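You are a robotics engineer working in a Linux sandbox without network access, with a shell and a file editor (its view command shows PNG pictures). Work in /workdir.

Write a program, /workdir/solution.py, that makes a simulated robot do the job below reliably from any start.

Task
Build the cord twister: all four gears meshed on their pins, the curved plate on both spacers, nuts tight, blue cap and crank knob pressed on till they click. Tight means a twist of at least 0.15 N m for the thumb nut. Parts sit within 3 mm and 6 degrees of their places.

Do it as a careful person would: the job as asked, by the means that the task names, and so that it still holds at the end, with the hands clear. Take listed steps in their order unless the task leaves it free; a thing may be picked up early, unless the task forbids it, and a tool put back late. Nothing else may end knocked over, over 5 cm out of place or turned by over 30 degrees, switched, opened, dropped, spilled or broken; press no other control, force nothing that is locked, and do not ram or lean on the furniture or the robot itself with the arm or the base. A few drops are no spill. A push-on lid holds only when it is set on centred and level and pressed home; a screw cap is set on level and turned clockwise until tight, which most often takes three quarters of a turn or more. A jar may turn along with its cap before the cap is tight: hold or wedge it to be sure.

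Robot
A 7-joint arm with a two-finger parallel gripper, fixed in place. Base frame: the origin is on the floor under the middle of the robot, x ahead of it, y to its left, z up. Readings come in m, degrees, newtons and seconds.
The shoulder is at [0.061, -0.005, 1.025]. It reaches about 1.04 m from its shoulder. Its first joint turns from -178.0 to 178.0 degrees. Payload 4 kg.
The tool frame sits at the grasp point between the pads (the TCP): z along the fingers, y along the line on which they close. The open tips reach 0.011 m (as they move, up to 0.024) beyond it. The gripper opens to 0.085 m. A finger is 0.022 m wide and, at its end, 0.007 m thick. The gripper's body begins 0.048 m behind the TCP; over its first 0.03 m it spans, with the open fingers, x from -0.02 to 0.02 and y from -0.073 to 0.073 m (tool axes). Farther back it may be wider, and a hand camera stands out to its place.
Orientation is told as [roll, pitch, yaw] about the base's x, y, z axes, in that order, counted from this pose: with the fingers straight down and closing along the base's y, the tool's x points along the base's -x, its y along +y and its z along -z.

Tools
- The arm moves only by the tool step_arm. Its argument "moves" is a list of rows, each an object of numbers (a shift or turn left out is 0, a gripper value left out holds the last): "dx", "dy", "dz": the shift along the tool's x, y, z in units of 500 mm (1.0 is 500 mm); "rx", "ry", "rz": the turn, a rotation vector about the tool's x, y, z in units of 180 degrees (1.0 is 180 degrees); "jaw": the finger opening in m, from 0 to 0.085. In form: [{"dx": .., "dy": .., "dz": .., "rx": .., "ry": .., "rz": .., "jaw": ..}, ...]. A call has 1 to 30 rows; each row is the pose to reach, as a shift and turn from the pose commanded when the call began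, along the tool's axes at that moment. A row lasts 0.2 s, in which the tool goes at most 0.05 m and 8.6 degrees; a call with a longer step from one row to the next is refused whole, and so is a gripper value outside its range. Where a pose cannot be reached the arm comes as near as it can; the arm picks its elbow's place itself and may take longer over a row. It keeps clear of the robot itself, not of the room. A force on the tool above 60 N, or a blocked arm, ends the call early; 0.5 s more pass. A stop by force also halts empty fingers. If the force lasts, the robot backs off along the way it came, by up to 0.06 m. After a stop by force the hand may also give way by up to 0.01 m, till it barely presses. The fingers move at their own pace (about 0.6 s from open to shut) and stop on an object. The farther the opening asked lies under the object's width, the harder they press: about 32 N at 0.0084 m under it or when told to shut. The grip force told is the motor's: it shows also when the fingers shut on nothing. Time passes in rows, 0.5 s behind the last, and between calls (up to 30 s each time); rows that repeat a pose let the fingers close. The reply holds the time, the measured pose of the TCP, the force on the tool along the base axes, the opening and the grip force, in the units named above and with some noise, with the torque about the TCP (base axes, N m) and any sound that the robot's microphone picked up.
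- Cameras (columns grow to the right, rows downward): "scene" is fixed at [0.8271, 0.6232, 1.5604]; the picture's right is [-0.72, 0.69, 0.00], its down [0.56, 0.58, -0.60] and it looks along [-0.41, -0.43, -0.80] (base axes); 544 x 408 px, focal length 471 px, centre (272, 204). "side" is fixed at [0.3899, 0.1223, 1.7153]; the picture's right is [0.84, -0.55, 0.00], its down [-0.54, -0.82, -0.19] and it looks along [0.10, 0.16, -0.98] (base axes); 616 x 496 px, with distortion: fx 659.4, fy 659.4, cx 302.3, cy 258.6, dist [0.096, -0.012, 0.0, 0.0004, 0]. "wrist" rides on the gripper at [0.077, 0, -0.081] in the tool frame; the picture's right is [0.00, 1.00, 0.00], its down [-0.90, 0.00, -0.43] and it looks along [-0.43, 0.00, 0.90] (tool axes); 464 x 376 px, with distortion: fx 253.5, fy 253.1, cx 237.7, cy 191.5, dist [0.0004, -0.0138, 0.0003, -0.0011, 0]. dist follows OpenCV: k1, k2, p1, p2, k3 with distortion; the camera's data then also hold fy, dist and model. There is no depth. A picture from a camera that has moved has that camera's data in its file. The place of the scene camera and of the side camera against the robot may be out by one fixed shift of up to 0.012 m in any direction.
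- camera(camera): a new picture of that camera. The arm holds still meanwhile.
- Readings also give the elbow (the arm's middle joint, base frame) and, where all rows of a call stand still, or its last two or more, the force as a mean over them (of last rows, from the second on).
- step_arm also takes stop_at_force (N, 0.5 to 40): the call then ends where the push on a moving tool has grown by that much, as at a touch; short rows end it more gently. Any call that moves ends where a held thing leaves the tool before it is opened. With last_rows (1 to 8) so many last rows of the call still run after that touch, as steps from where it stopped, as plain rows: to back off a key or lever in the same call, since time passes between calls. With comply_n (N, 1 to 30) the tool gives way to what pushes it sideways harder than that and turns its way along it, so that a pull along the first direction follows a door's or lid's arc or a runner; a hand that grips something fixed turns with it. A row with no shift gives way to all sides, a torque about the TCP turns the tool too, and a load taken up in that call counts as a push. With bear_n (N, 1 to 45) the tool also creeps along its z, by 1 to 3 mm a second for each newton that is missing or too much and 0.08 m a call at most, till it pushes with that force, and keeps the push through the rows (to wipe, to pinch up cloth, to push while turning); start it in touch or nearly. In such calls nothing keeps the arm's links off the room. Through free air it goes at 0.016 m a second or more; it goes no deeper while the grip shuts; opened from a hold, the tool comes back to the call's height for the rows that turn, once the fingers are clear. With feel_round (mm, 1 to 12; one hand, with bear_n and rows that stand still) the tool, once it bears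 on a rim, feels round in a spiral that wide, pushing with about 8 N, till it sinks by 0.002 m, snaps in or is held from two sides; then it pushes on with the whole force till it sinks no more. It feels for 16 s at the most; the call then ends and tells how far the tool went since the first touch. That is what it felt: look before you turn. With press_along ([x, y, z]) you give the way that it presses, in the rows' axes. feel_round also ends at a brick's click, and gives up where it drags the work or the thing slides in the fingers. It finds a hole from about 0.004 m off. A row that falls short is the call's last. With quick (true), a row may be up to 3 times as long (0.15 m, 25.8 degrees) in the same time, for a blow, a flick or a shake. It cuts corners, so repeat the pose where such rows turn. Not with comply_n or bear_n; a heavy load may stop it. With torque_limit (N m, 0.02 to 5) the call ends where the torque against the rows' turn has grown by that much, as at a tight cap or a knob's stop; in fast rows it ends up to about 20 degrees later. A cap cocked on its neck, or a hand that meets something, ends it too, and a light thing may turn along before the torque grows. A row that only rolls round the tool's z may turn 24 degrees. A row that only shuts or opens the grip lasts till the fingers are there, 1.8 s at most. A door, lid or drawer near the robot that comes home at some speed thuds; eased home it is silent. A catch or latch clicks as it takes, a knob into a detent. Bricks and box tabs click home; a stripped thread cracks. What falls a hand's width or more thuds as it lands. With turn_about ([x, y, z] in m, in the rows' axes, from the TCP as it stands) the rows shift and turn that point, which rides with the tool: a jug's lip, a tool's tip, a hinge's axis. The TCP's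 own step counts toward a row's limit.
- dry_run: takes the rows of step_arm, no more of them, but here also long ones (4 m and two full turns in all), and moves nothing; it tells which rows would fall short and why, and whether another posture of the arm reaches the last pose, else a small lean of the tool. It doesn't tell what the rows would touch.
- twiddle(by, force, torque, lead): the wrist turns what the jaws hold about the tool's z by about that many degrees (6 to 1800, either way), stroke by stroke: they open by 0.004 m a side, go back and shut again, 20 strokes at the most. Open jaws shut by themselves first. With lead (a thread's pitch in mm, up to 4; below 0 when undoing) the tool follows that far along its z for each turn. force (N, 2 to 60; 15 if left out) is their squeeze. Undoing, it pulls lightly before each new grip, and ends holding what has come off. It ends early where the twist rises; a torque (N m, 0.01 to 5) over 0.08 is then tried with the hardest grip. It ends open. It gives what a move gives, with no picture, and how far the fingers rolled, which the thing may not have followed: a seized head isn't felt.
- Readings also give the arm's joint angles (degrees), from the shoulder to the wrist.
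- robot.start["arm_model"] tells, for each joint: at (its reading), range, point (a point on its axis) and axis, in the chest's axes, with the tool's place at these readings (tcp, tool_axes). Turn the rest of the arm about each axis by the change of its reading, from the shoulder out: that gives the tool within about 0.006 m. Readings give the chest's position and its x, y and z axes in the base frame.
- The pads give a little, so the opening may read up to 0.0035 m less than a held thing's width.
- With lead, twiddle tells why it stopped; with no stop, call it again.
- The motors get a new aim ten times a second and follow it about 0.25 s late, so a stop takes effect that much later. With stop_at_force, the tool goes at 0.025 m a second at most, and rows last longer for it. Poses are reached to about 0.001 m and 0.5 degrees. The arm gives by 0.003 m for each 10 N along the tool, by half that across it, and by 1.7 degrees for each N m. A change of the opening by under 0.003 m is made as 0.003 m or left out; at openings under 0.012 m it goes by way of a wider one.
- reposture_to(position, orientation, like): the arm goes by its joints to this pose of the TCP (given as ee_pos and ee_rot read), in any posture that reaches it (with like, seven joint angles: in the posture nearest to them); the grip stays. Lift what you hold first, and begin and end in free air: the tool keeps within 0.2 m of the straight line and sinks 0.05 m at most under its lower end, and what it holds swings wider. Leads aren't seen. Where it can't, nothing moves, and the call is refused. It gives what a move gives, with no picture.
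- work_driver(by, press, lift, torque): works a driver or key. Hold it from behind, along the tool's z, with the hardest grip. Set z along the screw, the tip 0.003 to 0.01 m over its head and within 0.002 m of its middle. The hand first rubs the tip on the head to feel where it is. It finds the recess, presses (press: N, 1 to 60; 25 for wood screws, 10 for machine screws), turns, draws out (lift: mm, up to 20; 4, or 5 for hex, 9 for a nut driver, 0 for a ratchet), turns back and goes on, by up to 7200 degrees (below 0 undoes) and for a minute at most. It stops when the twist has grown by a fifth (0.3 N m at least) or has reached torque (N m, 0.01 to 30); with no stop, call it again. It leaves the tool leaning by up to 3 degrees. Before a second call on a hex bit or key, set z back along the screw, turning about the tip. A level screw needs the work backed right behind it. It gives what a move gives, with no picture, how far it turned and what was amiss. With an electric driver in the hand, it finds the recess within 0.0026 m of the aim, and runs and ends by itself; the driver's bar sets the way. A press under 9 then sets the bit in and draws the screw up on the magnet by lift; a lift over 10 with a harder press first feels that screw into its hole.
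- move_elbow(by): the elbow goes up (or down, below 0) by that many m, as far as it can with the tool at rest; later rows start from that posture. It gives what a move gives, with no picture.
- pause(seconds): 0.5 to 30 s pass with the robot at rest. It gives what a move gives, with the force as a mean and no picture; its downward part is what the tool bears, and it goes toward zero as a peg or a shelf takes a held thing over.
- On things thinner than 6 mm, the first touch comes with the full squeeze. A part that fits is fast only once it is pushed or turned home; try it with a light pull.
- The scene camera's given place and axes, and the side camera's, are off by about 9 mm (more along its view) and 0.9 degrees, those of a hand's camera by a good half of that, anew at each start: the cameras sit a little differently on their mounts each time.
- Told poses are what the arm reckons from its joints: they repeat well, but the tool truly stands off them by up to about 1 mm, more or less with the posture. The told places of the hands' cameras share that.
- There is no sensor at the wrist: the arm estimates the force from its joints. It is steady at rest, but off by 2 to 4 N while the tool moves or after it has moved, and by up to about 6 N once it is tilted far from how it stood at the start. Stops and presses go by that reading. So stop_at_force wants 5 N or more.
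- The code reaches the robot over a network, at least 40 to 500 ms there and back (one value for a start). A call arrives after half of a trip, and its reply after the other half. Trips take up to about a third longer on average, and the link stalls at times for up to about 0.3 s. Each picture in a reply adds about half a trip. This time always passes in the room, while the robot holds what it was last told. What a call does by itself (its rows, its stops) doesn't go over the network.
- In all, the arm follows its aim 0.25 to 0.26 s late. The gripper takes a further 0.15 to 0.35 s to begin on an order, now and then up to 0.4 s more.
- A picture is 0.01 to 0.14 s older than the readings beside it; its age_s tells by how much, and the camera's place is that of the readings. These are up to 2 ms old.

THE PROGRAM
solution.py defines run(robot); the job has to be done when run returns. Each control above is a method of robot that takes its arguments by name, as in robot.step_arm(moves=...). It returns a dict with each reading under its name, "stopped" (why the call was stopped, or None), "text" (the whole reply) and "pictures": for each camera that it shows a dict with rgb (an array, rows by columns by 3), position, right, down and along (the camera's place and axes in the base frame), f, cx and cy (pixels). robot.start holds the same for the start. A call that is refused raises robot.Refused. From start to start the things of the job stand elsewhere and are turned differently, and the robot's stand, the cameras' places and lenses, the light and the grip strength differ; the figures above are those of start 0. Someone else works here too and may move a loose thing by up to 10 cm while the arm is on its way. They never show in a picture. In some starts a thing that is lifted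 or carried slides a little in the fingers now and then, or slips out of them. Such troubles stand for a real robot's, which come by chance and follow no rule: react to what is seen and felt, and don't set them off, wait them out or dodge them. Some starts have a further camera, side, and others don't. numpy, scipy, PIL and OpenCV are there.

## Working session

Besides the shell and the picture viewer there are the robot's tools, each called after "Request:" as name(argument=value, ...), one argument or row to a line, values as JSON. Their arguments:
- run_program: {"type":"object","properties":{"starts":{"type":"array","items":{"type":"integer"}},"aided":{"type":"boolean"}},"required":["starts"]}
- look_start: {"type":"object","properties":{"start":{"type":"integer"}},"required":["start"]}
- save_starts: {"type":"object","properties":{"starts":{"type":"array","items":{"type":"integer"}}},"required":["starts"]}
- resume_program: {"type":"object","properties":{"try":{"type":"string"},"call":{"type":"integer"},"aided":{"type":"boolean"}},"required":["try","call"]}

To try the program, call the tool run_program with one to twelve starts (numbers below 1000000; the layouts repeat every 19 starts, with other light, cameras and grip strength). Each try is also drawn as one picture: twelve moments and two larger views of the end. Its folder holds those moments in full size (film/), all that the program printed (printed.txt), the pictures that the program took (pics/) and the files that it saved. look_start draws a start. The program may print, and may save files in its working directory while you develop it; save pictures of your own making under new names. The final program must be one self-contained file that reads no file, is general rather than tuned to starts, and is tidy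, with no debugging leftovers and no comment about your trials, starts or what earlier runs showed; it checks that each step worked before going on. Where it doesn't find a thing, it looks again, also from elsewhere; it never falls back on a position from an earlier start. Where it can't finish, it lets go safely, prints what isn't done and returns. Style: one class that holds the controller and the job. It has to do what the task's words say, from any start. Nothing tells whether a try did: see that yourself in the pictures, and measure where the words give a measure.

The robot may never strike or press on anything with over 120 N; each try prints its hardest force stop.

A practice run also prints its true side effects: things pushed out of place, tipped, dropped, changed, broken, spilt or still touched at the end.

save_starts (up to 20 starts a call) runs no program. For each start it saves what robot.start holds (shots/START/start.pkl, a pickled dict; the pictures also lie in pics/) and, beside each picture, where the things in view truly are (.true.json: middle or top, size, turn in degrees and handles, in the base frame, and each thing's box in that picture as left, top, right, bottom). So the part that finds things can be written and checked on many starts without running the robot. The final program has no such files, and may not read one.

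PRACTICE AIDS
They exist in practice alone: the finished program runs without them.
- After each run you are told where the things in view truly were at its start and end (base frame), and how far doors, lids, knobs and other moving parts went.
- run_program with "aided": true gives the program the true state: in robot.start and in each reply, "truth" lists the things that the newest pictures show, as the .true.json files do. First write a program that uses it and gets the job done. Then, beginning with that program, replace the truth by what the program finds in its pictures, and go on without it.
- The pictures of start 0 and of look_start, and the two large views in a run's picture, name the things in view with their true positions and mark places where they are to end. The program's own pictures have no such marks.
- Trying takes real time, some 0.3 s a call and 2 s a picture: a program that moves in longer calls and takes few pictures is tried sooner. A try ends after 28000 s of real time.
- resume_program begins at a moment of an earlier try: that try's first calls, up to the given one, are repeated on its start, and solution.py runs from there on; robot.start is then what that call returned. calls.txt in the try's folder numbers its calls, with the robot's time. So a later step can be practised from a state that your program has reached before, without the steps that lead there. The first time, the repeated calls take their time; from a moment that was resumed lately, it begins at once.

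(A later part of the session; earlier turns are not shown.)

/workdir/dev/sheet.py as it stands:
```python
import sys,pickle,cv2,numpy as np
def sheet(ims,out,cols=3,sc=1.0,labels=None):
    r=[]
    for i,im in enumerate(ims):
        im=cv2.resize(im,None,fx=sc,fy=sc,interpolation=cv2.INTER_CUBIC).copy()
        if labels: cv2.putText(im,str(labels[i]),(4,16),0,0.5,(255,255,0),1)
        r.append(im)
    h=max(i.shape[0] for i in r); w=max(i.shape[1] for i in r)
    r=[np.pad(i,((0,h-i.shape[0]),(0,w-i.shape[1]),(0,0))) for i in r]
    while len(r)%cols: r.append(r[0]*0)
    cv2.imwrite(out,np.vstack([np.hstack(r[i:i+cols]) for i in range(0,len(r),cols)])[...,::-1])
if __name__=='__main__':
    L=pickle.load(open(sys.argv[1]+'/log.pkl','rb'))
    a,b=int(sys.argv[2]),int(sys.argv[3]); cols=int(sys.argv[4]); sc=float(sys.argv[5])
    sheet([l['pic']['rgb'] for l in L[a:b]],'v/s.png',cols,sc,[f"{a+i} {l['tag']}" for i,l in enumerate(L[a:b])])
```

```bash
cd /workdir && cat src/d_kit.py src/f_hand.py
```

```text
# ---------------------------------------------------------------- the kit

BOARD_SIZE = np.array([500, 210]) * MM
BOARD_HEIGHT = 9.2 * MM
BASE_SIZE = np.array([158.8, 122.9]) * MM
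BASE_HEIGHT = 22 * MM
AXLE = np.array([0, -12.0])
GEAR_PINS = [AXLE + 51.8 * direction(a)[:2] for a in (45, 90, 135)]
STUDS = [AXLE + 54.0 * direction(a)[:2] for a in (-3, 183)]
CRANK_HOLE = np.array([24.5, 0, 10])

BOARD_SLAB = [slab(box_outline(*BOARD_SIZE / MM), 0, BOARD_HEIGHT / MM, 0.5)]
BASE_SLAB = [slab(box_outline(*BASE_SIZE / MM), -22, 0, 1.1)]
AXLE_SOLIDS = [lathe([(9, 0), (9, 0.4)], [(9, 0.4)], AXLE),
               lathe([(4, 0.4), (4, 28), (3, 29), (3, 36), (2, 37)],
                     [(4, 28), (3, 36), (2, 37)], AXLE)]
PIN_SOLIDS = [[lathe([(6, 0), (6, 0.4)], [(6, 0.4)], at),
               lathe([(2.95, 0.4), (2.95, 14.8), (2, 15.8)], [(2.95, 14.8), (2, 15.8)], at)]
              for at in GEAR_PINS]
STUD_SOLIDS = [[lathe([(2.9, 0), (2.9, 29), (2, 30)], [(2.9, 0), (2.9, 20), (2.9, 29), (2, 30)], at)]
               for at in STUDS]
BASE_SOLIDS = BASE_SLAB + AXLE_SOLIDS + sum(PIN_SOLIDS + STUD_SOLIDS, [])


def skin_of(solids):
    """Points about a millimetre apart on the surface of the solids."""
    span = np.arange(-80, 80.1) * MM
    low, high = min(solid.low for solid in solids), max(solid.high for solid in solids)
    levels = np.linspace(low + 0.1 * MM, high - 0.1 * MM, int((high - low) / MM))
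    grid = np.stack(np.meshgrid(span, span, levels), -1)
    filled = inside(solids, grid)
    return grid[filled & ~ndimage.binary_erosion(filled)], grid[ndimage.binary_erosion(filled)]


def kind(name, count, solids, colour, grip, width, rests, tilts, teeth=0, rough=None, hull=()):
    """A kind of part, standing on z = 0.

    colour is a mean and a spread of tints, grip the span of heights that the pads may hold,
    rests its tilts on level ground and tilts all that it may have.  rough is a plainer shape
    for the first search, and hull what else takes up room.
    """
    bulk = solids + list(hull)
    skin, body = skin_of(bulk)
    body = body[inside(solids, body)]
    return Record(name=name, count=count, solids=solids, rough=rough or solids, bulk=bulk,
                  colour=np.array(colour, np.float32), grip=np.array(grip) * MM, width=width * MM,
                  rests=rests, tilts=tilts, teeth=teeth, skin=skin, middle=UP * body.mean(0),
                  core=body[np.random.default_rng(0).choice(len(body), 60)],
                  top=max(solid.high for solid in bulk), radius=np.hypot(*skin[:, :2].T).max())


def plate_outline():
    arc = np.array([direction(a)[:2] for a in np.linspace(-14.6, 194.6, 22)])
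    return np.r_[67.9 * arc, 37.7 * arc[::-1]]


def knurl_outline():
    return np.array([(11.9 if i % 2 else 13.6) * direction(11.25 * i)[:2] for i in range(32)])


RED_GEAR = kind(
    "big red gear", 1,
    [prism(toothed(24, [(32.5, 3.0), (35.8, 2.2), (38.75, 0.9)]), 0, 10,
           [(*CRANK_HOLE[:2], 3.2)], gap=2.5),
     lathe([(11, 10), (11, 28)], [(11, 10), (11, 28), (4.2, 28)])],
    [(0.9, 0.05, -0.1), (0.35, 0.15, 0.8)], (11.5, 28), 22, [0], (0, 8, 14, 22), teeth=24)
HOOK_GEAR = kind(
    "white hook gear", 3,
    [prism(toothed(10, [(11.5, 2.0), (15, 2.1), (17.8, 0.9)]), 0, 9.3, gap=2),
     lathe([(6.95, 9.3), (6.95, 24.3), (4, 29)], [(6.95, 24.3), (4, 29)])],
    [(0.02, 0.06, 0.3), (0.12, 0.15, 0.4)], (10.8, 24), 14,
    [0], (0, 20, 40, 75, 105), teeth=10,
    hull=[lathe([(1.5, 29), (1.5, 33), (6, 38), (6, 43), (3, 46)])])
SPACER = kind(
    "black spacer", 2,
    [lathe([(8.5, 0), (8.5, 14)], [(8.5, 0), (3.35, 0), (8.5, 14), (3.35, 14)])],
    [(0.02, 0, -0.8), (0.13, 0.15, 0.5)], (0, 14), 17, [0, 90], (0, 25, 45, 65, 90))
PLATE = kind(
    "curved plate", 1,
    [prism(plate_outline(), 0, 6, [(*(at - AXLE), 7.7) for at in GEAR_PINS]
           + [(*(at - AXLE), 3.55) for at in STUDS], gap=2.5)],
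    [(0.15, 0.2, 0.35), (0.12, 0.14, 0.35)], (0, 6), 30.2, [0], (0, 5, 11))
NUT_COLLAR = lathe([(7.5, 0), (7.5, 5)], [(7.5, 0), (3.35, 0)])
NUT = kind(
    "thumb nut", 2, [prism(knurl_outline(), 5, 14, [(0, 0, 3.35)], gap=2), NUT_COLLAR],
    [(0.25, 0.95, -0.6), (0.15, 0.35, 0.8)], (5, 14), 26.6,
    [0, 90, 180], (0, 18, 36, 54, 72, 90, 125, 160, 180), teeth=16,
    rough=[lathe([(12.9, 5), (12.9, 14)], [(12.9, 5), (12.9, 14), (3.35, 14)]), NUT_COLLAR])
CAP = kind(
    "blue hub cap", 1,
    [lathe([(9.5, 0), (9.5, 12.1), (6.5, 13.7), (3.3, 14.7), (0, 15)],
           [(9.5, 0), (3.2, 0), (9.5, 12.1)])],
    [(-0.45, -0.33, 0), (0.25, 0.2, 0.8)], (0, 12), 19,
    [0, 90], (0, 25, 50, 70, 90, 125, 160))
KNOB = kind(
    "crank knob", 1,
    [lathe([(2, 0), (2.9, 1), (2.9, 9)], [(2, 0)]),
     lathe([(5.1, 9), (4.2, 23.7), (8.4, 37.6), (8.55, 49.5), (8.1, 56), (4.2, 60.2)],
           [(5.1, 9), (4.2, 60.2)])],
    [(0.43, 0.4, -0.15), (0.15, 0.17, 0.7)], (37, 56), 17, [90], (70, 80, 90, 100))
KNOB_NECK, KNOB_NECK_WIDTH = 16 * MM, 10.2 * MM
SPACER_FLIP = frame(SPACER.top * UP, turn([180, 0, 0]))
PINS = Record(skin=skin_of(BASE_SOLIDS[1:])[0])
KINDS = [RED_GEAR, HOOK_GEAR, SPACER, PLATE, NUT, CAP, KNOB]


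def seat(at, height, angle=0.0):
    """A place on the base, from millimetres."""
    return frame(np.r_[at[:2], height] * MM, turn([0, 0, angle]))


def seat_of(part_kind, slot, phase):
    """Where a part belongs on the base, when the red gear is turned by phase."""
    if part_kind is HOOK_GEAR:
        toward = heading(GEAR_PINS[slot] - AXLE)
        return seat(GEAR_PINS[slot], 0.4, toward + 162 + 2.4 * (toward - phase))
    if part_kind is KNOB:
        return seat(AXLE + CRANK_HOLE[0] * direction(phase)[:2], 1.4)
    if part_kind is RED_GEAR:
        return seat(AXLE, 0.4, phase)
    if part_kind is SPACER or part_kind is NUT:
        return seat(STUDS[slot], 0 if part_kind is SPACER else 20)
    return seat(AXLE, 14 if part_kind is PLATE else 29)


# ---------------------------------------------------------------- the hand and the arm

MOUNT = frame([0.077, 0, -0.0813], turn([0, -25.5, 0]) @ turn([0, 0, 90]))
WIDEST = 85 * MM
RELEASE_GAP = 7 * MM
UPPER_ARM, FOREARM, WRIST = 0.4208, 0.3143, 0.3095


def tip_reach(opening):
    """How far the fingertips stand beyond the tool's origin."""
    return np.sqrt((57.5 * MM) ** 2 - (opening / 2 - 5.7 * MM) ** 2) - 33.4 * MM


def finger_blocks(opening):
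    """One finger as convex blocks: half widths along x and (y, z) corners, in millimetres."""
    y, z = opening / 2 / MM, tip_reach(opening) / MM
    shut = 1 - opening / WIDEST
    heel, knuckle = (y + 25.7, z - 51), (62 - 7 * shut ** 2, -87.5 + 24 * shut)

    def link(*joints):
        return [joint + 6.5 * direction(a)[:2] for joint in joints for a in range(0, 360, 45)]

    return [(8.5, [(y, z), (y + 7.5, z), (y + 7.5, z - 2.5), (y, z - 2.5)]),
            (11, [(y, z - 2.5), (y + 7.5, z - 2.5), (y + 7.5, z - 38), (y, z - 38)]),
            (7.5, [(y + 7, z - 3), (y + 11, z - 8), (y + 14.5, z - 38), (y + 7, z - 38)]),
            (19.5, link((y + 7.8, z - 44.5), (13.2, -77.7))),
            (13, link((y + 7.8, z - 46), heel, knuckle))]


def block_corners(half, outline, side):
    return np.array([(x, side * y, z) for x in (-half, half) for y, z in outline]) * MM


def finger_mask(view, mount, opening, margin):
    """The pixels that the fingers cover."""
    mask = np.zeros(view.rgb.shape[:2], np.uint8)
    for block in finger_blocks(opening):
        for side in (-1, 1):
            points = apply(inverse(mount), block_corners(*block, side))
            uv = points[:, :2] / np.maximum(points[:, 2:], 0.01) * view.focal + view.centre
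            cv2.fillConvexPoly(mask, cv2.convexHull(np.round(uv).astype(np.int32)), 1)
    return cv2.dilate(mask, disc(margin)) > 0


def attitude(pose, shoulder):
    """The tool's lean as a rotation vector, and its yaw, counted so that it never wraps."""
    lean = swing(-UP, pose[:3, 2])
    easy = heading(pose[:3, 3] - shoulder) + 180
    return np.r_[turn_vector(lean)[:2], easy + wrap(heading(-lean.T @ pose[:3, 0]) - easy)]


def route(start, end, shoulder, stride=45 * MM):
    """Poses one row apart from start to end; the wrist turns the way that its joint allows."""
    first, last = attitude(start, shoulder), attitude(end, shoulder)
    shift = end[:3, 3] - start[:3, 3]
    count = int(max(np.linalg.norm(shift) / stride, np.linalg.norm(last - first) / 8)) + 1
    while True:
        poses = [start]
        for t in np.arange(1, count + 1) / count:
            x, y, yaw = first + t * (last - first)
            poses.append(frame(start[:3, 3] + t * shift, turn([x, y, 0]) @ tool_axes(yaw)))
        if all(np.linalg.norm(turn_vector(inverse(a) @ b)) < 8.4 for a, b in zip(poses, poses[1:])):
            return poses[1:]
        count += 1


def row(step):
    """A shift and turn of the tool in the units of step_arm."""
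    values = np.r_[step[:3, 3] / 0.5, turn_vector(step) / 180]
    return dict(zip(("dx", "dy", "dz", "rx", "ry", "rz"), map(float, values)))


def about(axis, angles):
    """Rotation matrices about y or z by an array of angles in radians."""
    return Rotation.from_rotvec(np.ravel(angles)[:, None] * np.eye(3)[axis]).as_matrix()


def three_joints(matrices):
    """The angles (z, y, z) that make up each rotation."""
    m = matrices
    return (np.arctan2(m[:, 1, 2], m[:, 0, 2]), np.arccos(np.clip(m[:, 2, 2], -1, 1)),
            np.arctan2(m[:, 2, 1], -m[:, 2, 0]))


def postures(poses, shoulder):
    """For each tool pose, how strained the arm's easiest posture is, and its joint angles."""
    reach = poses[:, :3, 3] - WRIST * poses[:, :3, 2] - shoulder
    length = np.linalg.norm(reach, axis=1)
    bend = np.arccos(np.clip((length ** 2 - UPPER_ARM ** 2 - FOREARM ** 2)
                             / (2 * UPPER_ARM * FOREARM), -1, 1))
    line = about(2, np.arctan2(reach[:, 1], reach[:, 0])) @ about(1, np.arccos(reach[:, 2] / length))
    raised = about(1, -np.arctan2(FOREARM * np.sin(bend), UPPER_ARM + FOREARM * np.cos(bend)))
    strains, joints = [], []
    for swivel in (0, -20, 20, -40, 40):
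        upper = line @ turn([0, 0, swivel]) @ raised
        q1, q2, q3 = three_joints(upper)
        hand = (upper @ about(1, bend)).transpose(0, 2, 1) @ poses[:, :3, :3] @ turn([0, 0, 180])
        q5, q6, q7 = three_joints(hand)
        for flip, sign in ((0, 1), (np.pi, -1)):
            q = wrap(np.degrees(np.c_[q1, q2, -q3, bend, flip - q5, sign * q6, flip - q7]))
            beyond = np.c_[np.abs(q[:, 3] - 81) - 46, np.abs(q[:, 4]) - 125, np.abs(q[:, 5]) - 97,
                           (np.abs(q[:, 6]) - 115) / 2.5, (20 - np.abs(q[:, 5])) / 2.5] / 14
            strains.append((np.maximum(beyond, 0) ** 3).sum(1) + (swivel / 100) ** 2 + 0.03 * flip)
            joints.append(q)
    best, each = np.argmin(strains, 0), np.arange(len(poses))
    return np.array(strains)[best, each], np.array(joints)[best, each]


SIGHT_LINE = turn([0, -12, 0]) @ UP


def viewpoint(target, distance, yaw, lean, shoulder):
    """A tool pose from which the camera sees the target clear of the fingers; the tool is
    tipped outward as far as the arm needs to get there."""
    sideways = unit(np.cross(target - shoulder, UP))
    poses = []
    for tip in range(0, 50, 4):
        axes = turn(tip * sideways) @ tool_axes(yaw, lean)
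        poses.append(frame(target - axes @ (distance * SIGHT_LINE + MOUNT[:3, 3]), axes))
    strain, _ = postures(np.array(poses), shoulder)
    return poses[np.argmin(np.maximum(strain, 0.3))]
```

```bash
cd /workdir && cat dev/exp_knob.py dev/k2.py dev/wrap.py dev/fake.py
```

```text
_gf=grasp_families
def run(robot):
    global grasp_families
    d=Dev(robot); d.find_the_work(); d.step='knob'
    def shallow(depth):
        def f(part):
            level=heading(part.pose[2,:2])
            return [grasp_family(*cross_grasps([42*MM],17*MM,[depth],[90],1),[(spin(level+a),0.) for a in range(0,360,3)],17*MM,6*MM)]
        return f
    def skewed(part):
        level=heading(part.pose[2,:2]); P,C=end_grasps(KNOB); x=np.array([apply(inverse(p),[0*UP,KNOB.top*UP])[:,0] for p in P])*1e3
        k=(np.abs(x[:,0])>8)&(np.abs(x[:,0]-x[:,1])>15)
        return [grasp_family(P[k],C[k]*0,[(spin(level+a),0.) for a in range(0,360,6)],KNOB.top,8*MM)]
    try:
      for name,g in (('auto',_gf),('shallow -2.5',shallow(-2.5)),('end',skewed),('shallow -3.5',shallow(-3.5)),('end',skewed)):
        grasp_families=g
        try:
            part,move=d.choose(KNOB,0,False); d.pick(part,move); d.held.origin=part.pose; w=d.opening; d.set_down(move.target); print(name,'ok w %.1f'%(w*1e3),'move w %.0f'%(move.width*1e3))
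        except RuntimeError as t:
            print(name,'FAILED',t)
            for k in range(2):
                try: d.recover(1); break
                except RuntimeError as t: print(t)
    finally: pickle.dump(d.pics,open('log.pkl','wb'))
exec(open('/workdir/dev/lib.py').read())
# rebuild the scene at a LOCATE event
def scene(run,i,k):
    import os
    f=f'/workdir/dev/scene_{run}_{i}.pkl'
    if os.path.exists(f): return pickle.load(open(f,'rb'))
    V=views_of(run); st=state_of(run,k); H=st.heights
    sw=[j for j in range(i) if V[j].l['tag']=='sweep'][-13:]
    if True: S=[V[j] for j in sw]; H=merged_heights([stereo_map(a,b,st.table) for a,b in zip(S,S[1:])])
    W=V[i-1:i+2]; pose=W[2].l['found'][1]; K=KN[W[2].l['found'][0]]
    L=[stereo_map(a,b,st.table) for a,b in zip(W,W[1:])]; near=np.linalg.norm((apply(st.table,MAP_GRID)-apply(pose,K.middle))[...,:2],axis=2)<.09
    H=np.where(near,merged_heights(L+[H]),H)
    o=dict(H=H,table=st.table,board=st.board,base=W[1].l['base'],phase=W[1].l['phase'],fitted=W[1].l['fitted'],pose=pose,K=K.name); pickle.dump(o,open(f,'wb')); return o
def setup(o):
    o=Record(**o); part=Record(kind=KN[o.K],pose=o.pose); g=ground_of(o.table,o.board,o.base)
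    built=[Record(kind=PINS,pose=o.base)]+[Record(kind=KN[n],pose=o.base@seat_of(KN[n],s,o.phase)) for n,s in o.fitted]
    others=relief_of(o.table,built,g); rel=np.maximum(others,clutter_of(o.H,relief_of(o.table,[part],others)))
    return o,part,rel
CASES=[('012_start114',100,10),('012_start114',168,10),('012_start122',121,10),('012_start122',157,10),('012_start123',117,10),('012_start115',132,10)]
if __name__=='__main__':
    ims=[]
    for c in CASES:
        o,part,rel=setup(scene(*c)); t0=time.time()
        m=plan_move(part,o.base@seat_of(part.kind,0,o.phase),make_room(o.table,rel,SH),free_spots(o.table,o.board,rel,part.kind),True)
        r,cc=cells_of(apply(inverse(o.table)@part.pose,part.kind.middle)); w=42
        im=cv2.applyColorMap(np.uint8(np.clip(rel/0.06,0,1)**.6*255),cv2.COLORMAP_TURBO)[...,::-1].copy()
        im[cells_of(apply(inverse(o.table)@part.pose,part.kind.skin))]=255
        if m:
            T=m.start@m.grasp; im[cells_of(apply(inverse(o.table)@T,finger_points(m.width+m.gap,2)))]=(255,0,255)
            print(c,'cost %.2f w %.0f gap %.0f lean %.0f roll %.0f'%(m.cost,m.width*1e3,m.gap*1e3,lean_of(T),np.degrees(np.arcsin(T[2,1]))),'ends',apply(inverse(m.grasp),[0*UP,KNOB.top*UP])[:,0]*1e3,'depth %.1f'%(1e3*(tip_reach(m.width)-apply(inverse(m.grasp),46*MM*UP)[2])),m.seated,'%.1fs'%(time.time()-t0))
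        else: print(c,None)
        im=np.pad(im,((w,w),(w,w),(0,0)))[r:r+2*w,cc:cc+2*w]; ims.append(cv2.resize(im[::-1],None,fx=5,fy=5,interpolation=0))
    sheet(ims,'/workdir/v/a.png',3,1.,[c[0][-3:]+' %d'%c[1] for c in CASES])


# ---- dev wrapper
import os,pickle,time,traceback,sys
class Dev(TwisterBuilder):
    def __init__(s,robot):
        s.out=open('log.txt','w'); s.t0=time.time(); s.n=0; s.truth=None; s.pics=[]; s.calls=0; s.step='survey'
        np.set_printoptions(precision=1,suppress=True,linewidth=200)
        for name in ('step_arm','camera','twiddle','reposture_to','pause'):
            def counted(f=getattr(robot,name),**k):
                r=f(**k); s.calls+=1; return r
            setattr(s,'_'+name,counted)
        s.start_=robot.start
        proxy=Record(start=robot.start,Refused=robot.Refused,**{n:getattr(s,'_'+n) for n in ('step_arm','camera','twiddle','reposture_to','pause')})
        cam=proxy.camera
        def camera(**k):
            o=cam(**k); s.truth=o.get('truth'); s.pic=o['pictures'][k['camera']]; return o
        proxy.camera=camera
        super().__init__(proxy)
    def say(s,*a):
        print('c%d t%.0f'%(s.calls,s.reply['t']),*[('%.2f'%x if isinstance(x,(float,np.floating)) else x) for x in a],file=s.out,flush=True)
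    def read(s,o):
        if hasattr(s,'reply'):
            who='<'.join(f.name for f in traceback.extract_stack()[-2:-8:-1] if f.name not in('follow','go','go_freely','shift','read','w'))[:40]
            ex=' / '.join(l[:70] for l in o['text'].split('\n') if l.split(':')[0] not in ('t','ee_pos','ee_rot','force','ft_torque','grip_width','gripper_force','joint angles','elbow','chest position','chest axes','mean force') and not l.startswith('joints allow'))
            s.reply=o; s.say('   .',who,'z%.1f'%(o['ee_pos'][2]*1000-781),'F',o['force'],'w%.1f'%(o['grip_width']*1000),'q',[int(q) for q in o['joint angles']],ex)
        super().read(o)
    def look(s):
        v=super().look(); who=traceback.extract_stack()[-2].name
        s.pics.append(dict(tag=who,step=s.step,call=s.calls,pic=s.pic,tcp=s.tcp,w=s.opening,truth=s.truth,mount=s.mount,hand=v.hand,base=s.base,white=s.white,phase=s.phase,fitted=[(p.kind.name,p.slot) for p in s.fitted],held=s.held and (s.held.kind.name,s.held.hold.copy(),s.held.width)))
        v.index=len(s.pics)-1; return v
    def err(s,K,pose):
        T=[t for t in s.truth or [] if 'centre' in t and (t['name']==K.name or K is PLATE and 'plate' in t['name'])]
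        if not T: return ''
        c=apply(pose,[0,.0254,.003] if K is PLATE else [0,0,K.top/2]); t=min(T,key=lambda t:np.linalg.norm(c-t['centre']))
        return 'err %s tilt %.0f/%s'%((c-t['centre'])*1000,tilt_of(pose),t.get('tilt'))+(' yaw %.1f'%wrap(heading(pose[:3,0])-t['yaw'],360/K.teeth if K is HOOK_GEAR else 360) if K in(PLATE,RED_GEAR,HOOK_GEAR) else '')
    def calibrate(s,views,base):
        r=super().calibrate(views,base); dm=inverse(MOUNT)@s.mount; s.say('CAL',r,dm[:3,3]*1000,turn_vector(dm),s.base is not None and s.base[:3,3]*1000); return r
    def take_stock(s,views):
        super().take_stock(views); s.say('STOCK',' '.join('%s:%02d/%02d@%d,%d'%(p.kind.name[-4:],(p.merit-p.score)*100,p.score*100,*p.pose[:2,3]*1000) for p in s.loose))
    def locate(s,part):
        m=part.merit; r=super().locate(part); f,V=s.last_found; s.pics[-1]['found']=(f.kind.name,f.pose); s.say('LOCATE p%d'%V[1].index,f.kind.name,f.score,'merit',m,s.err(f.kind,f.pose)); return r
    def pick(s,part,m):
        f=lambda P:'%d/%d'%(lean_of(P)*np.sign(P[2,0]+1e-9),wrap(attitude(P,s.shoulder)[2]-heading(P[:3,3]-s.shoulder)-180))
        s.say('PLAN',m.cost,f(part.pose@m.grasp),'>',f(m.target@m.grasp),'gap',m.gap*1000,'seat' if m.seated else 'stage t%d'%tilt_of(m.target)); p0=part.pose; s.last_pre=None; s.last_miss=np.eye(4)
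        try: super().pick(part,m)
        finally:
            if s.last_pre:
                v,p,sc=s.last_pre; s.pics[v.index]['found']=(part.kind.name,p); s.say('PICK p%d'%v.index,sc,'moved',(p[:3,3]-p0[:3,3])*1000,s.err(part.kind,p),'w %.1f'%(s.opening*1000),'miss',s.last_miss[:3,3]*1000,turn_vector(s.last_miss))
    def check_hold(s,v):
        h=s.held.hold; super().check_hold(v); F=s.last_hold; k=int(np.argmax([f[1] for f in F])); n=s.held.hold; m=s.held.kind.middle
        s.pics[v.index]['found']=(s.held.kind.name,v.hand@n)
        s.say('HOLD p%d'%v.index,F[0][1],'slid %.2f'%max(f[1] for f in F[1:]),'SLID' if k else '',(apply(n,m)-apply(h,m))*1000,turn_vector(n@inverse(h)),s.err(s.held.kind,v.hand@n))
    def refit(s,views,base=None,slack=1):
        b,p=s.base,s.phase; r=super().refit(views,base,slack); d=inverse(b)@s.base
        s.say('REFIT',r,np.round(np.array(s.last_shares)*100),d[:3,3]*1000,'yaw %.1f phase %.1f'%(turn_vector(d)[2],s.phase-p)); return r
    def gap(s,place):
        g=super().gap(place); s.say('     gap %.1f'%g,apply(inverse(place),(s.tcp@s.held.hold)[:3,3])[:2]*1000); return g
    def seen_at(s,part):
        K=part.kind; r=super().seen_at(part); s.pics[-1]['found']=(K.name,r.pose); s.say('SEEN p%d'%(len(s.pics)-1),K.name,r.score,r.offset,s.err(K,r.pose)); return r
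    def do_step(s,K,slot):
        s.step='%s%d'%(K.name[-4:],slot); s.say('==== STEP',K.name,slot,'real %.0f'%(time.time()-s.t0))
        st={k:getattr(s,k) for k in('mount','offsets','white','table','board','base','heights','phase')}
        st['loose']=[{**vars(p),'kind':p.kind.name} for p in s.loose]; st['fitted']=[{**vars(p),'kind':p.kind.name} for p in s.fitted]; st['todo']=len(s.todo); st['calls']=s.calls
        pickle.dump(st,open('state_%d.pkl'%(len(STEPS)-len(s.todo)),'wb')); super().do_step(K,slot)
    def recover(s,attempt):
        s.say('#### RECOVER',attempt); super().recover(attempt)
    def finish(s,part):
        if SKIP_TWIDDLE and part.kind is NUT: s.seen_at(part)
        else: super().finish(part)
    def find_the_work(s):
        if s.start_['t']<1: return super().find_the_work()
        for f in RESUME:
            st=pickle.load(open(f,'rb'))
            if f.split('/')[-2].split('start')[-1]==os.getcwd().split('start')[-1].split('_')[0]: break
        K={k.name:k for k in KINDS}; s.calls=st.pop('calls'); s.todo=STEPS[len(STEPS)-st.pop('todo'):]
        for k,v in st.items(): setattr(s,k,[Record(**{**p,'kind':K[p['kind']]}) for p in v] if k in('loose','fitted') else v)
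def run(robot):
    d=Dev(robot)
    try: d.build()
    except Exception: print(traceback.format_exc()[-900:])
    finally:
        d.say('END real %.0f'%(time.time()-d.t0)); pickle.dump(d.pics,open('log.pkl','wb'))
import sys,os,pickle
os.chdir('/workdir'); exec(open('dev/lib.py').read())
n=int(sys.argv[1]); FAULT=float(sys.argv[2]) if len(sys.argv)>2 else 0; d=mapped(n); L=load(SURVEYS[n]); rng=np.random.default_rng(n)
PARTS=[(r[0],r[6]) for r in pickle.load(open(f'dev/det_{n}.pkl','rb')) if np.linalg.norm(r[3])<15]
START=pickle.load(open(f'shots/{n}/start.pkl','rb')); START['pictures']={k:v for k,v in START['pictures'].items()}
exec(compile(open('solution.py').read(),'solution.py','exec')); os.makedirs('/tmp/f_start%d'%n,exist_ok=True); os.chdir('/tmp/f_start%d'%n)
class Fake:
    class Refused(Exception): pass
    def __init__(s):
        s.start=START; s.T=frame(START['ee_pos'],Rotation.from_euler('xyz',START['ee_rot'],degrees=True).as_matrix()@TOOL_DOWN); s.w=.085; s.t=0
    def rep(s,text='',stopped=None):
        s.t+=.7
        return dict(t=s.t,ee_pos=s.T[:3,3].tolist(),ee_rot=Rotation.from_matrix(s.T[:3,:3]@TOOL_DOWN).as_euler('xyz',degrees=True).tolist(),force=[0,0,0],grip_width=s.w,text=text,stopped=stopped,**{'joint angles':postures(s.T[None],SH)[1][0].tolist()})
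    def step_arm(s,moves,**k):
        assert 0<len(moves)<=30; T0=s.T; import json; json.dumps([moves,k])
        for m in moves:
            P=T0@frame([m[a]*.5 for a in('dx','dy','dz')],turn([m[a]*180 for a in('rx','ry','rz')])); e=inverse(s.T)@P
            assert np.linalg.norm(e[:3,3])<=.05 and np.linalg.norm(turn_vector(e))<=8.6,e
            s.T=P; s.t+=.2
            if 'jaw' in m:
                s.w=m['jaw']; f=sys._getframe()
                while f and f.f_code.co_name!='pick': f=f.f_back
                if s.w==0 and f: s.w=f.f_locals['move'].width
        return s.rep('heard: snap' if rng.random()<.15 else '','bump' if rng.random()<FAULT and s.t>60 else None)
    def reposture_to(s,position,orientation,like):
        s.T=frame(position,Rotation.from_euler('xyz',orientation,degrees=True).as_matrix()@TOOL_DOWN); s.t+=4; return s.rep()
    def twiddle(s,**k): s.w=.038; return s.rep('stopped: the twist at the wrist rose to the torque asked for' if rng.random()<.4 else '')
    def pause(s,**k): return s.rep()
    def camera(s,camera):
        C=s.T@MOUNT; p=dict(L[3]['pic']); p.update(position=C[:3,3],right=C[:3,0],down=C[:3,1],along=C[:3,2]); return dict(pictures={camera:p})
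spot_board=lambda v,sh:(d.table.copy(),.9); stereo_points=lambda *a:np.zeros((2000,3)); table_level=lambda p:d.table[2,3]
stereo_map=lambda a,b,t:d.H if sys._getframe(2).f_code.co_name!='close_views' and sys._getframe(1).f_code.co_name!='close_views' else d.H*np.nan
calibrate=lambda *a:(MOUNT,d.base,.6); find_board=lambda *a:d.board
_fe=fit_edges
def fit_edges(layout,values,sigma,reaches=(),prior=None):
    _fe(layout,values,sigma,(2,)); return np.array(values,float),np.full(len(layout(np.array(values,float))),.7)
refine_pose=lambda views,k,pose,*a,**kw:(pose,.7)
search_poses=lambda v,k,poses,sp:[(1,shifted(poses[0],-.003*UP))]
fit_part=lambda views,k,pose,*a,**kw:(pose,.7)
def likely_spots(K,alike,rise,doubt,count):
    return [(.6,apply(inverse(d.table)@p,K.middle)*[1,1,0],np.eye(3)) for nm,p in PARTS if nm==K.name][-(count-2):]
def identify(views,K,spot,rot,site,slack):
    table=site.table
    f=sys._getframe(1)
    if f.f_code.co_name=='locate': return Record(kind=K,pose=f.f_locals['part'].pose,score=.8)
    return Record(kind=K,pose=min((p for nm,p in PARTS if nm==K.name),key=lambda p:np.linalg.norm(apply(p,K.middle)-apply(table,spot))),score=.8)
t=time.time(); run(Fake()); print('real',time.time()-t)
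```

```bash
cd /workdir && export OMP_NUM_THREADS=1 && ls runs | tail -30 && python3 dev/k2.py && cat dev/lib.py dev/pv.py
```

```text
009_start126
009_start128
009_start130
009_start132
010_start12
010_start3
011_start1
011_start12
011_start3
011_start5
012_start114
012_start115
012_start116
012_start118
012_start120
012_start121
012_start122
012_start123
012_start124
012_start125
012_start127
012_start128
013_start0
013_start114
013_start122
013_start133
013_start141
013_start152
013_start160
013_start8
('012_start114', 100, 10) cost 6.42 w 60 gap 8 lean 6 roll -2 ends [-7.3  9.3] depth 4.0 False 0.7s
('012_start114', 168, 10) cost 6.00 w 60 gap 8 lean 6 roll -2 ends [-7.3  9.3] depth 4.0 False 0.7s
('012_start122', 121, 10) cost 5.17 w 17 gap 6 lean 3 roll -3 ends [-39.85  20.35] depth -2.5 False 0.7s
('012_start122', 157, 10) None
('012_start123', 117, 10) cost 4.15 w 17 gap 6 lean 45 roll -0 ends [ 30.41 -12.16] depth -1.4 True 0.7s
('012_start115', 132, 10) cost 2.91 w 17 gap 6 lean 0 roll 0 ends [ 35.5 -24.7] depth 5.0 False 0.7s
import sys,glob,pickle,json,time
sys.path.insert(0,'/workdir/dev')
from sheet import sheet
for _f in sorted(glob.glob('/workdir/src/[a-w]_*.py')): exec(compile(open(_f).read(),_f,'exec'))
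np.set_printoptions(precision=2,suppress=True,linewidth=170)
def overlay(view,items,sc=4,pad=12,box=None):
    P=[]
    for solids,local in items:
        e=visible_edges(solids,inverse(local)[:3,3]); uv,n=trace(view,local,e); P.append(uv[in_sight(view,uv,apply(local,e[:,:3])[:,2])])
    uv=np.vstack(P)
    if box is None:
        if not len(uv): return np.zeros((10,10,3),np.uint8)
        lo=np.maximum(uv.min(0)-pad,0).astype(int); hi=(uv.max(0)+pad).astype(int)
    else: lo,hi=np.array(box[:2]),np.array(box[2:])
    im=view.rgb[lo[1]:hi[1],lo[0]:hi[0]].clip(0,255).astype(np.uint8)
    if sc>20: sc=sc/max(im.shape[:2])
    im=cv2.resize(im,None,fx=sc,fy=sc,interpolation=cv2.INTER_CUBIC)
    for q in ((uv-lo+0.5)*sc-0.5): cv2.circle(im,tuple(np.round(q).astype(int).tolist()),1,(0,255,0),-1)
    return im
def shapefit(build,g0,gs,layout,v0,vs,reaches=(4,3,2,2,1.5,1.5,1.5,1.2,1.2,1.2)):
    """joint fit of shape numbers g (nearest-edge derivative) and layout values"""
    from scipy.spatial import cKDTree
    g=np.array(g0,float); v=np.array(v0,float); x0=np.r_[g,v]; sig=np.r_[gs,vs]; n=len(g)
    for reach in reaches:
        S=build(g); SS=[build(g+0.05*r) for r in np.eye(n)]; E=layout(v); M=[layout(v+0.02*r) for r in np.eye(len(v))]
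        H=np.diag(1/sig**2); b=(x0-np.r_[g,v])/sig**2; sh=[]
        for k,(view,_,local) in enumerate(E):
            eye=inverse(local)[:3,3]; e=visible_edges(S,eye); uv,nm=trace(view,local,e); ok=in_sight(view,uv); e,uv,nm=e[ok],uv[ok],nm[ok]
            if len(e)<5: continue
            off,con=seek_edges(view,uv,nm,reach); J=np.zeros((len(e),len(sig)))
            for j in range(n):
                e2=visible_edges(SS[j],eye); d,i=cKDTree(e2[:,:3]).query(e[:,:3]); dd=e2[i,:3]-e[:,:3]; tt=unit(e[:,3:]+e2[i,3:]); dd-=tt*(dd*tt).sum(1)[:,None]
                dd[np.linalg.norm(dd,axis=1)>0.12*MM]=0
                J[:,j]=((pixels(view,apply(local,e[:,:3]+dd))-uv)*nm).sum(1)/0.05
            for j,o in enumerate(M):
                if not np.array_equal(o[k][2],local): J[:,n+j]=((pixels(view,apply(o[k][2],e[:,:3]))-uv)*nm).sum(1)/0.02
            tr=con**2/(con**2+0.13**2); w=tr/(1+(off/(0.4*reach))**2)
            H+=J.T@(J*w[:,None]); b+=J.T@(w*off); sh.append(np.mean(tr*np.exp(-.5*(off/.7)**2)))
        d=1.2*np.linalg.solve(H,b); g+=d[:n]; v+=d[n:]
    return g,v,np.array(sh)
def load(r): return [l for l in pickle.load(open(f'/workdir/runs/{r}/log.pkl','rb'))]
def rough_free():
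    m=np.ones((376,464),np.uint8)
    cv2.fillPoly(m,[np.array([(0,376),(0,290),(40,285),(90,225),(150,225),(150,290),(105,376)]),np.array([(464,376),(464,290),(415,285),(360,225),(305,225),(305,290),(350,376)])],0)
    return m>0
def calibrated(r):
    L=load(r); x=np.load(f'/workdir/dev/x_{r}.npy'); V=[]
    for l in L[:-1]:
        v=make_view(l['pic']); v.cover=rough_free()*9.; v.told=shifted(v.told,-x[12:]); v.pose=nudged(v.told,x[:6]); v.tag=l['tag']; V.append(v)
    T=L[-1]['truth']; pl=[t for t in T if 'plate' in t['name']][0]; U=turn([0,0,pl['yaw']+90]); c=np.array(pl['centre'])-U@[0.2,0.03,0]; c[2]=0.75
    return V,T,frame(c,U)
RUNS=['005_start1','005_start5','005_start13','005_start15','005_start17','005_start18']
def kind_of(name):
    for k in KINDS:
        if k.name==name or (k is PLATE and 'plate' in name): return k
def felt_white(v,F):
    g=np.stack(np.meshgrid(np.arange(-.23,.23,.005),np.arange(-.09,.09,.005),[.009]),-1).reshape(-1,3)
    uv=project(v,apply(F,g)); uv=uv[in_sight(v,uv)]
    if len(uv)<50: return None
    c=sample(v.rgb,uv[None])[0]; lg=np.log(c+8); k=np.abs(lg[:,0]-lg[:,2])<0.3
    return np.median(c[k],0) if k.sum()>30 else None
SURVEYS=sorted([p.split('/')[-1] for p in glob.glob('/workdir/runs/00[89]_start*')],key=lambda r:int(r.split('start')[1])%19)
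def survey(n,mount=MOUNT):
    L=load(SURVEYS[n]); V=[make_view(l['pic']) for l in L[:-1]]
    off=np.median([(v.told@inverse(MOUNT))[:3,3]-l['tcp'][:3,3] for v,l in zip(V,L)],0)
    T={}
    for v,l in zip(V,L):
        v.hand=shifted(v.told@inverse(MOUNT),-off); v.pose=v.hand@mount; v.tag=l['tag']; v.opening=l['w']
        v.cover=np.where(finger_mask(v,mount,v.opening,3),0,9).astype(np.float32); v.white=np.float32([170,170,172])
        for t in l['truth']:
            if 'centre' in t and not any(k[0]==t['name'] and np.linalg.norm(np.array(k[1])-t['centre'])<.004 for k in T): T[(t['name'],tuple(t['centre']))]=t
    return V,list(T.values()),L[1]['board']
SH=np.array([.06,0,1.025])
def mapped(n):
    c=np.load(f'/workdir/dev/cal_{n}.npz'); V,T,B=survey(n,c['mount']); m=np.load(f'/workdir/dev/map_{n}.npz')
    return Record(V=V,S=[v for v in V if v.tag=='survey'],T=[t for t in T if kind_of(t['name'])],base=c['base'],mount=c['mount'],H=m['H'],cnt=m['cnt'],table=m['table'],board=m['board'],all=T)
KN={k.name:k for k in KINDS}
def views_of(run):
    L=load(run); V=[]
    for l in L:
        v=make_view(l['pic']); v.hand=l['hand']; m=l['mount'] if l['mount'] is not MOUNT and not np.allclose(l['mount'],MOUNT) else L[-1]['mount']; v.pose=v.hand@m; v.white=L[-1]['white'] if l['step']=='survey' else l['white']; v.opening=l['w']; v.l=l
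        v.cover=np.float32(np.where(finger_mask(v,m,v.opening,2),0,9)); V.append(v)
    return V
def state_of(run,k):
    st=pickle.load(open(f'/workdir/runs/{run}/state_{k}.pkl','rb'))
    for key in('loose','fitted'): st[key]=[Record(**{**p,'kind':KN[p['kind']]}) for p in st[key]]
    return Record(**st)
def crop(v,point,r=45,sc=4,items=()):
    c=project(v,np.array(point)); box=np.round([c[0]-r,c[1]-r,c[0]+r,c[1]+r]).astype(int); box[:2]=np.maximum(box[:2],0)
    if items: return overlay(v,[(S,inverse(v.pose)@P) for S,P in items],sc=sc,box=box)
    return cv2.resize(v.rgb[box[1]:box[3],box[0]:box[2]].clip(0,255).astype(np.uint8),None,fx=sc,fy=sc,interpolation=cv2.INTER_CUBIC)
exec(open('/workdir/dev/lib.py').read())
# pv.py run scale idx... ('o' suffix: overlay found, 'c' crop about found)
V=views_of(sys.argv[1]); sc=float(sys.argv[2]); ims=[]
for a in sys.argv[3:]:
    i=int(a.rstrip('oc')); v=V[i]; f=next((w.l['found'] for w in V[i:i+3] if 'found' in w.l),None)
    K=KN[f[0]] if f else None; it=[(K.solids,f[1])] if 'o' in a else ()
    if 'c' in a: r=int(max(K.radius,K.top/2)*1.5*250/np.linalg.norm(f[1][:3,3]-v.pose[:3,3]))+15; ims.append(crop(v,apply(f[1],K.middle),r,160*sc/r,it))
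    elif it: ims.append(overlay(v,[(S,inverse(v.pose)@P) for S,P in it],sc=sc,box=(0,0,464,376)))
    else: ims.append(cv2.resize(v.rgb.astype(np.uint8),None,fx=sc,fy=sc))
sheet(ims,'/workdir/v/a.png',min(len(ims),int(1400//max(i.shape[1] for i in ims))),1.,sys.argv[3:])
```

Request:
look_start(
  start=8,
)

```text
t: 0.0
ee_pos: [0.2054, 0.3787, 1.0507]
ee_rot: [0.0, -0.1, 0.1]
force: [0.0, 0.0, 0.0]
ft_torque: [0.0, 0.0, 0.0]
grip_width: 0.0853
gripper_force: 0.1
joint angles: [68.0, 13.8, -1.1, 89.8, 0.3, 76.5, 110.9]
elbow: [0.1018, 0.0909, 1.4339]
chest position: [0.0001, -0.0, 1.0248]
chest axes: [[1.0, 0.0, 0.0], [0.0, 1.0, 0.0], [0.0, 0.0, 1.0]]
pictures: runs/014_start8/pics/000_scene.png, runs/014_start8/pics/000_wrist.png, runs/014_start8/pics/000_side.png
```

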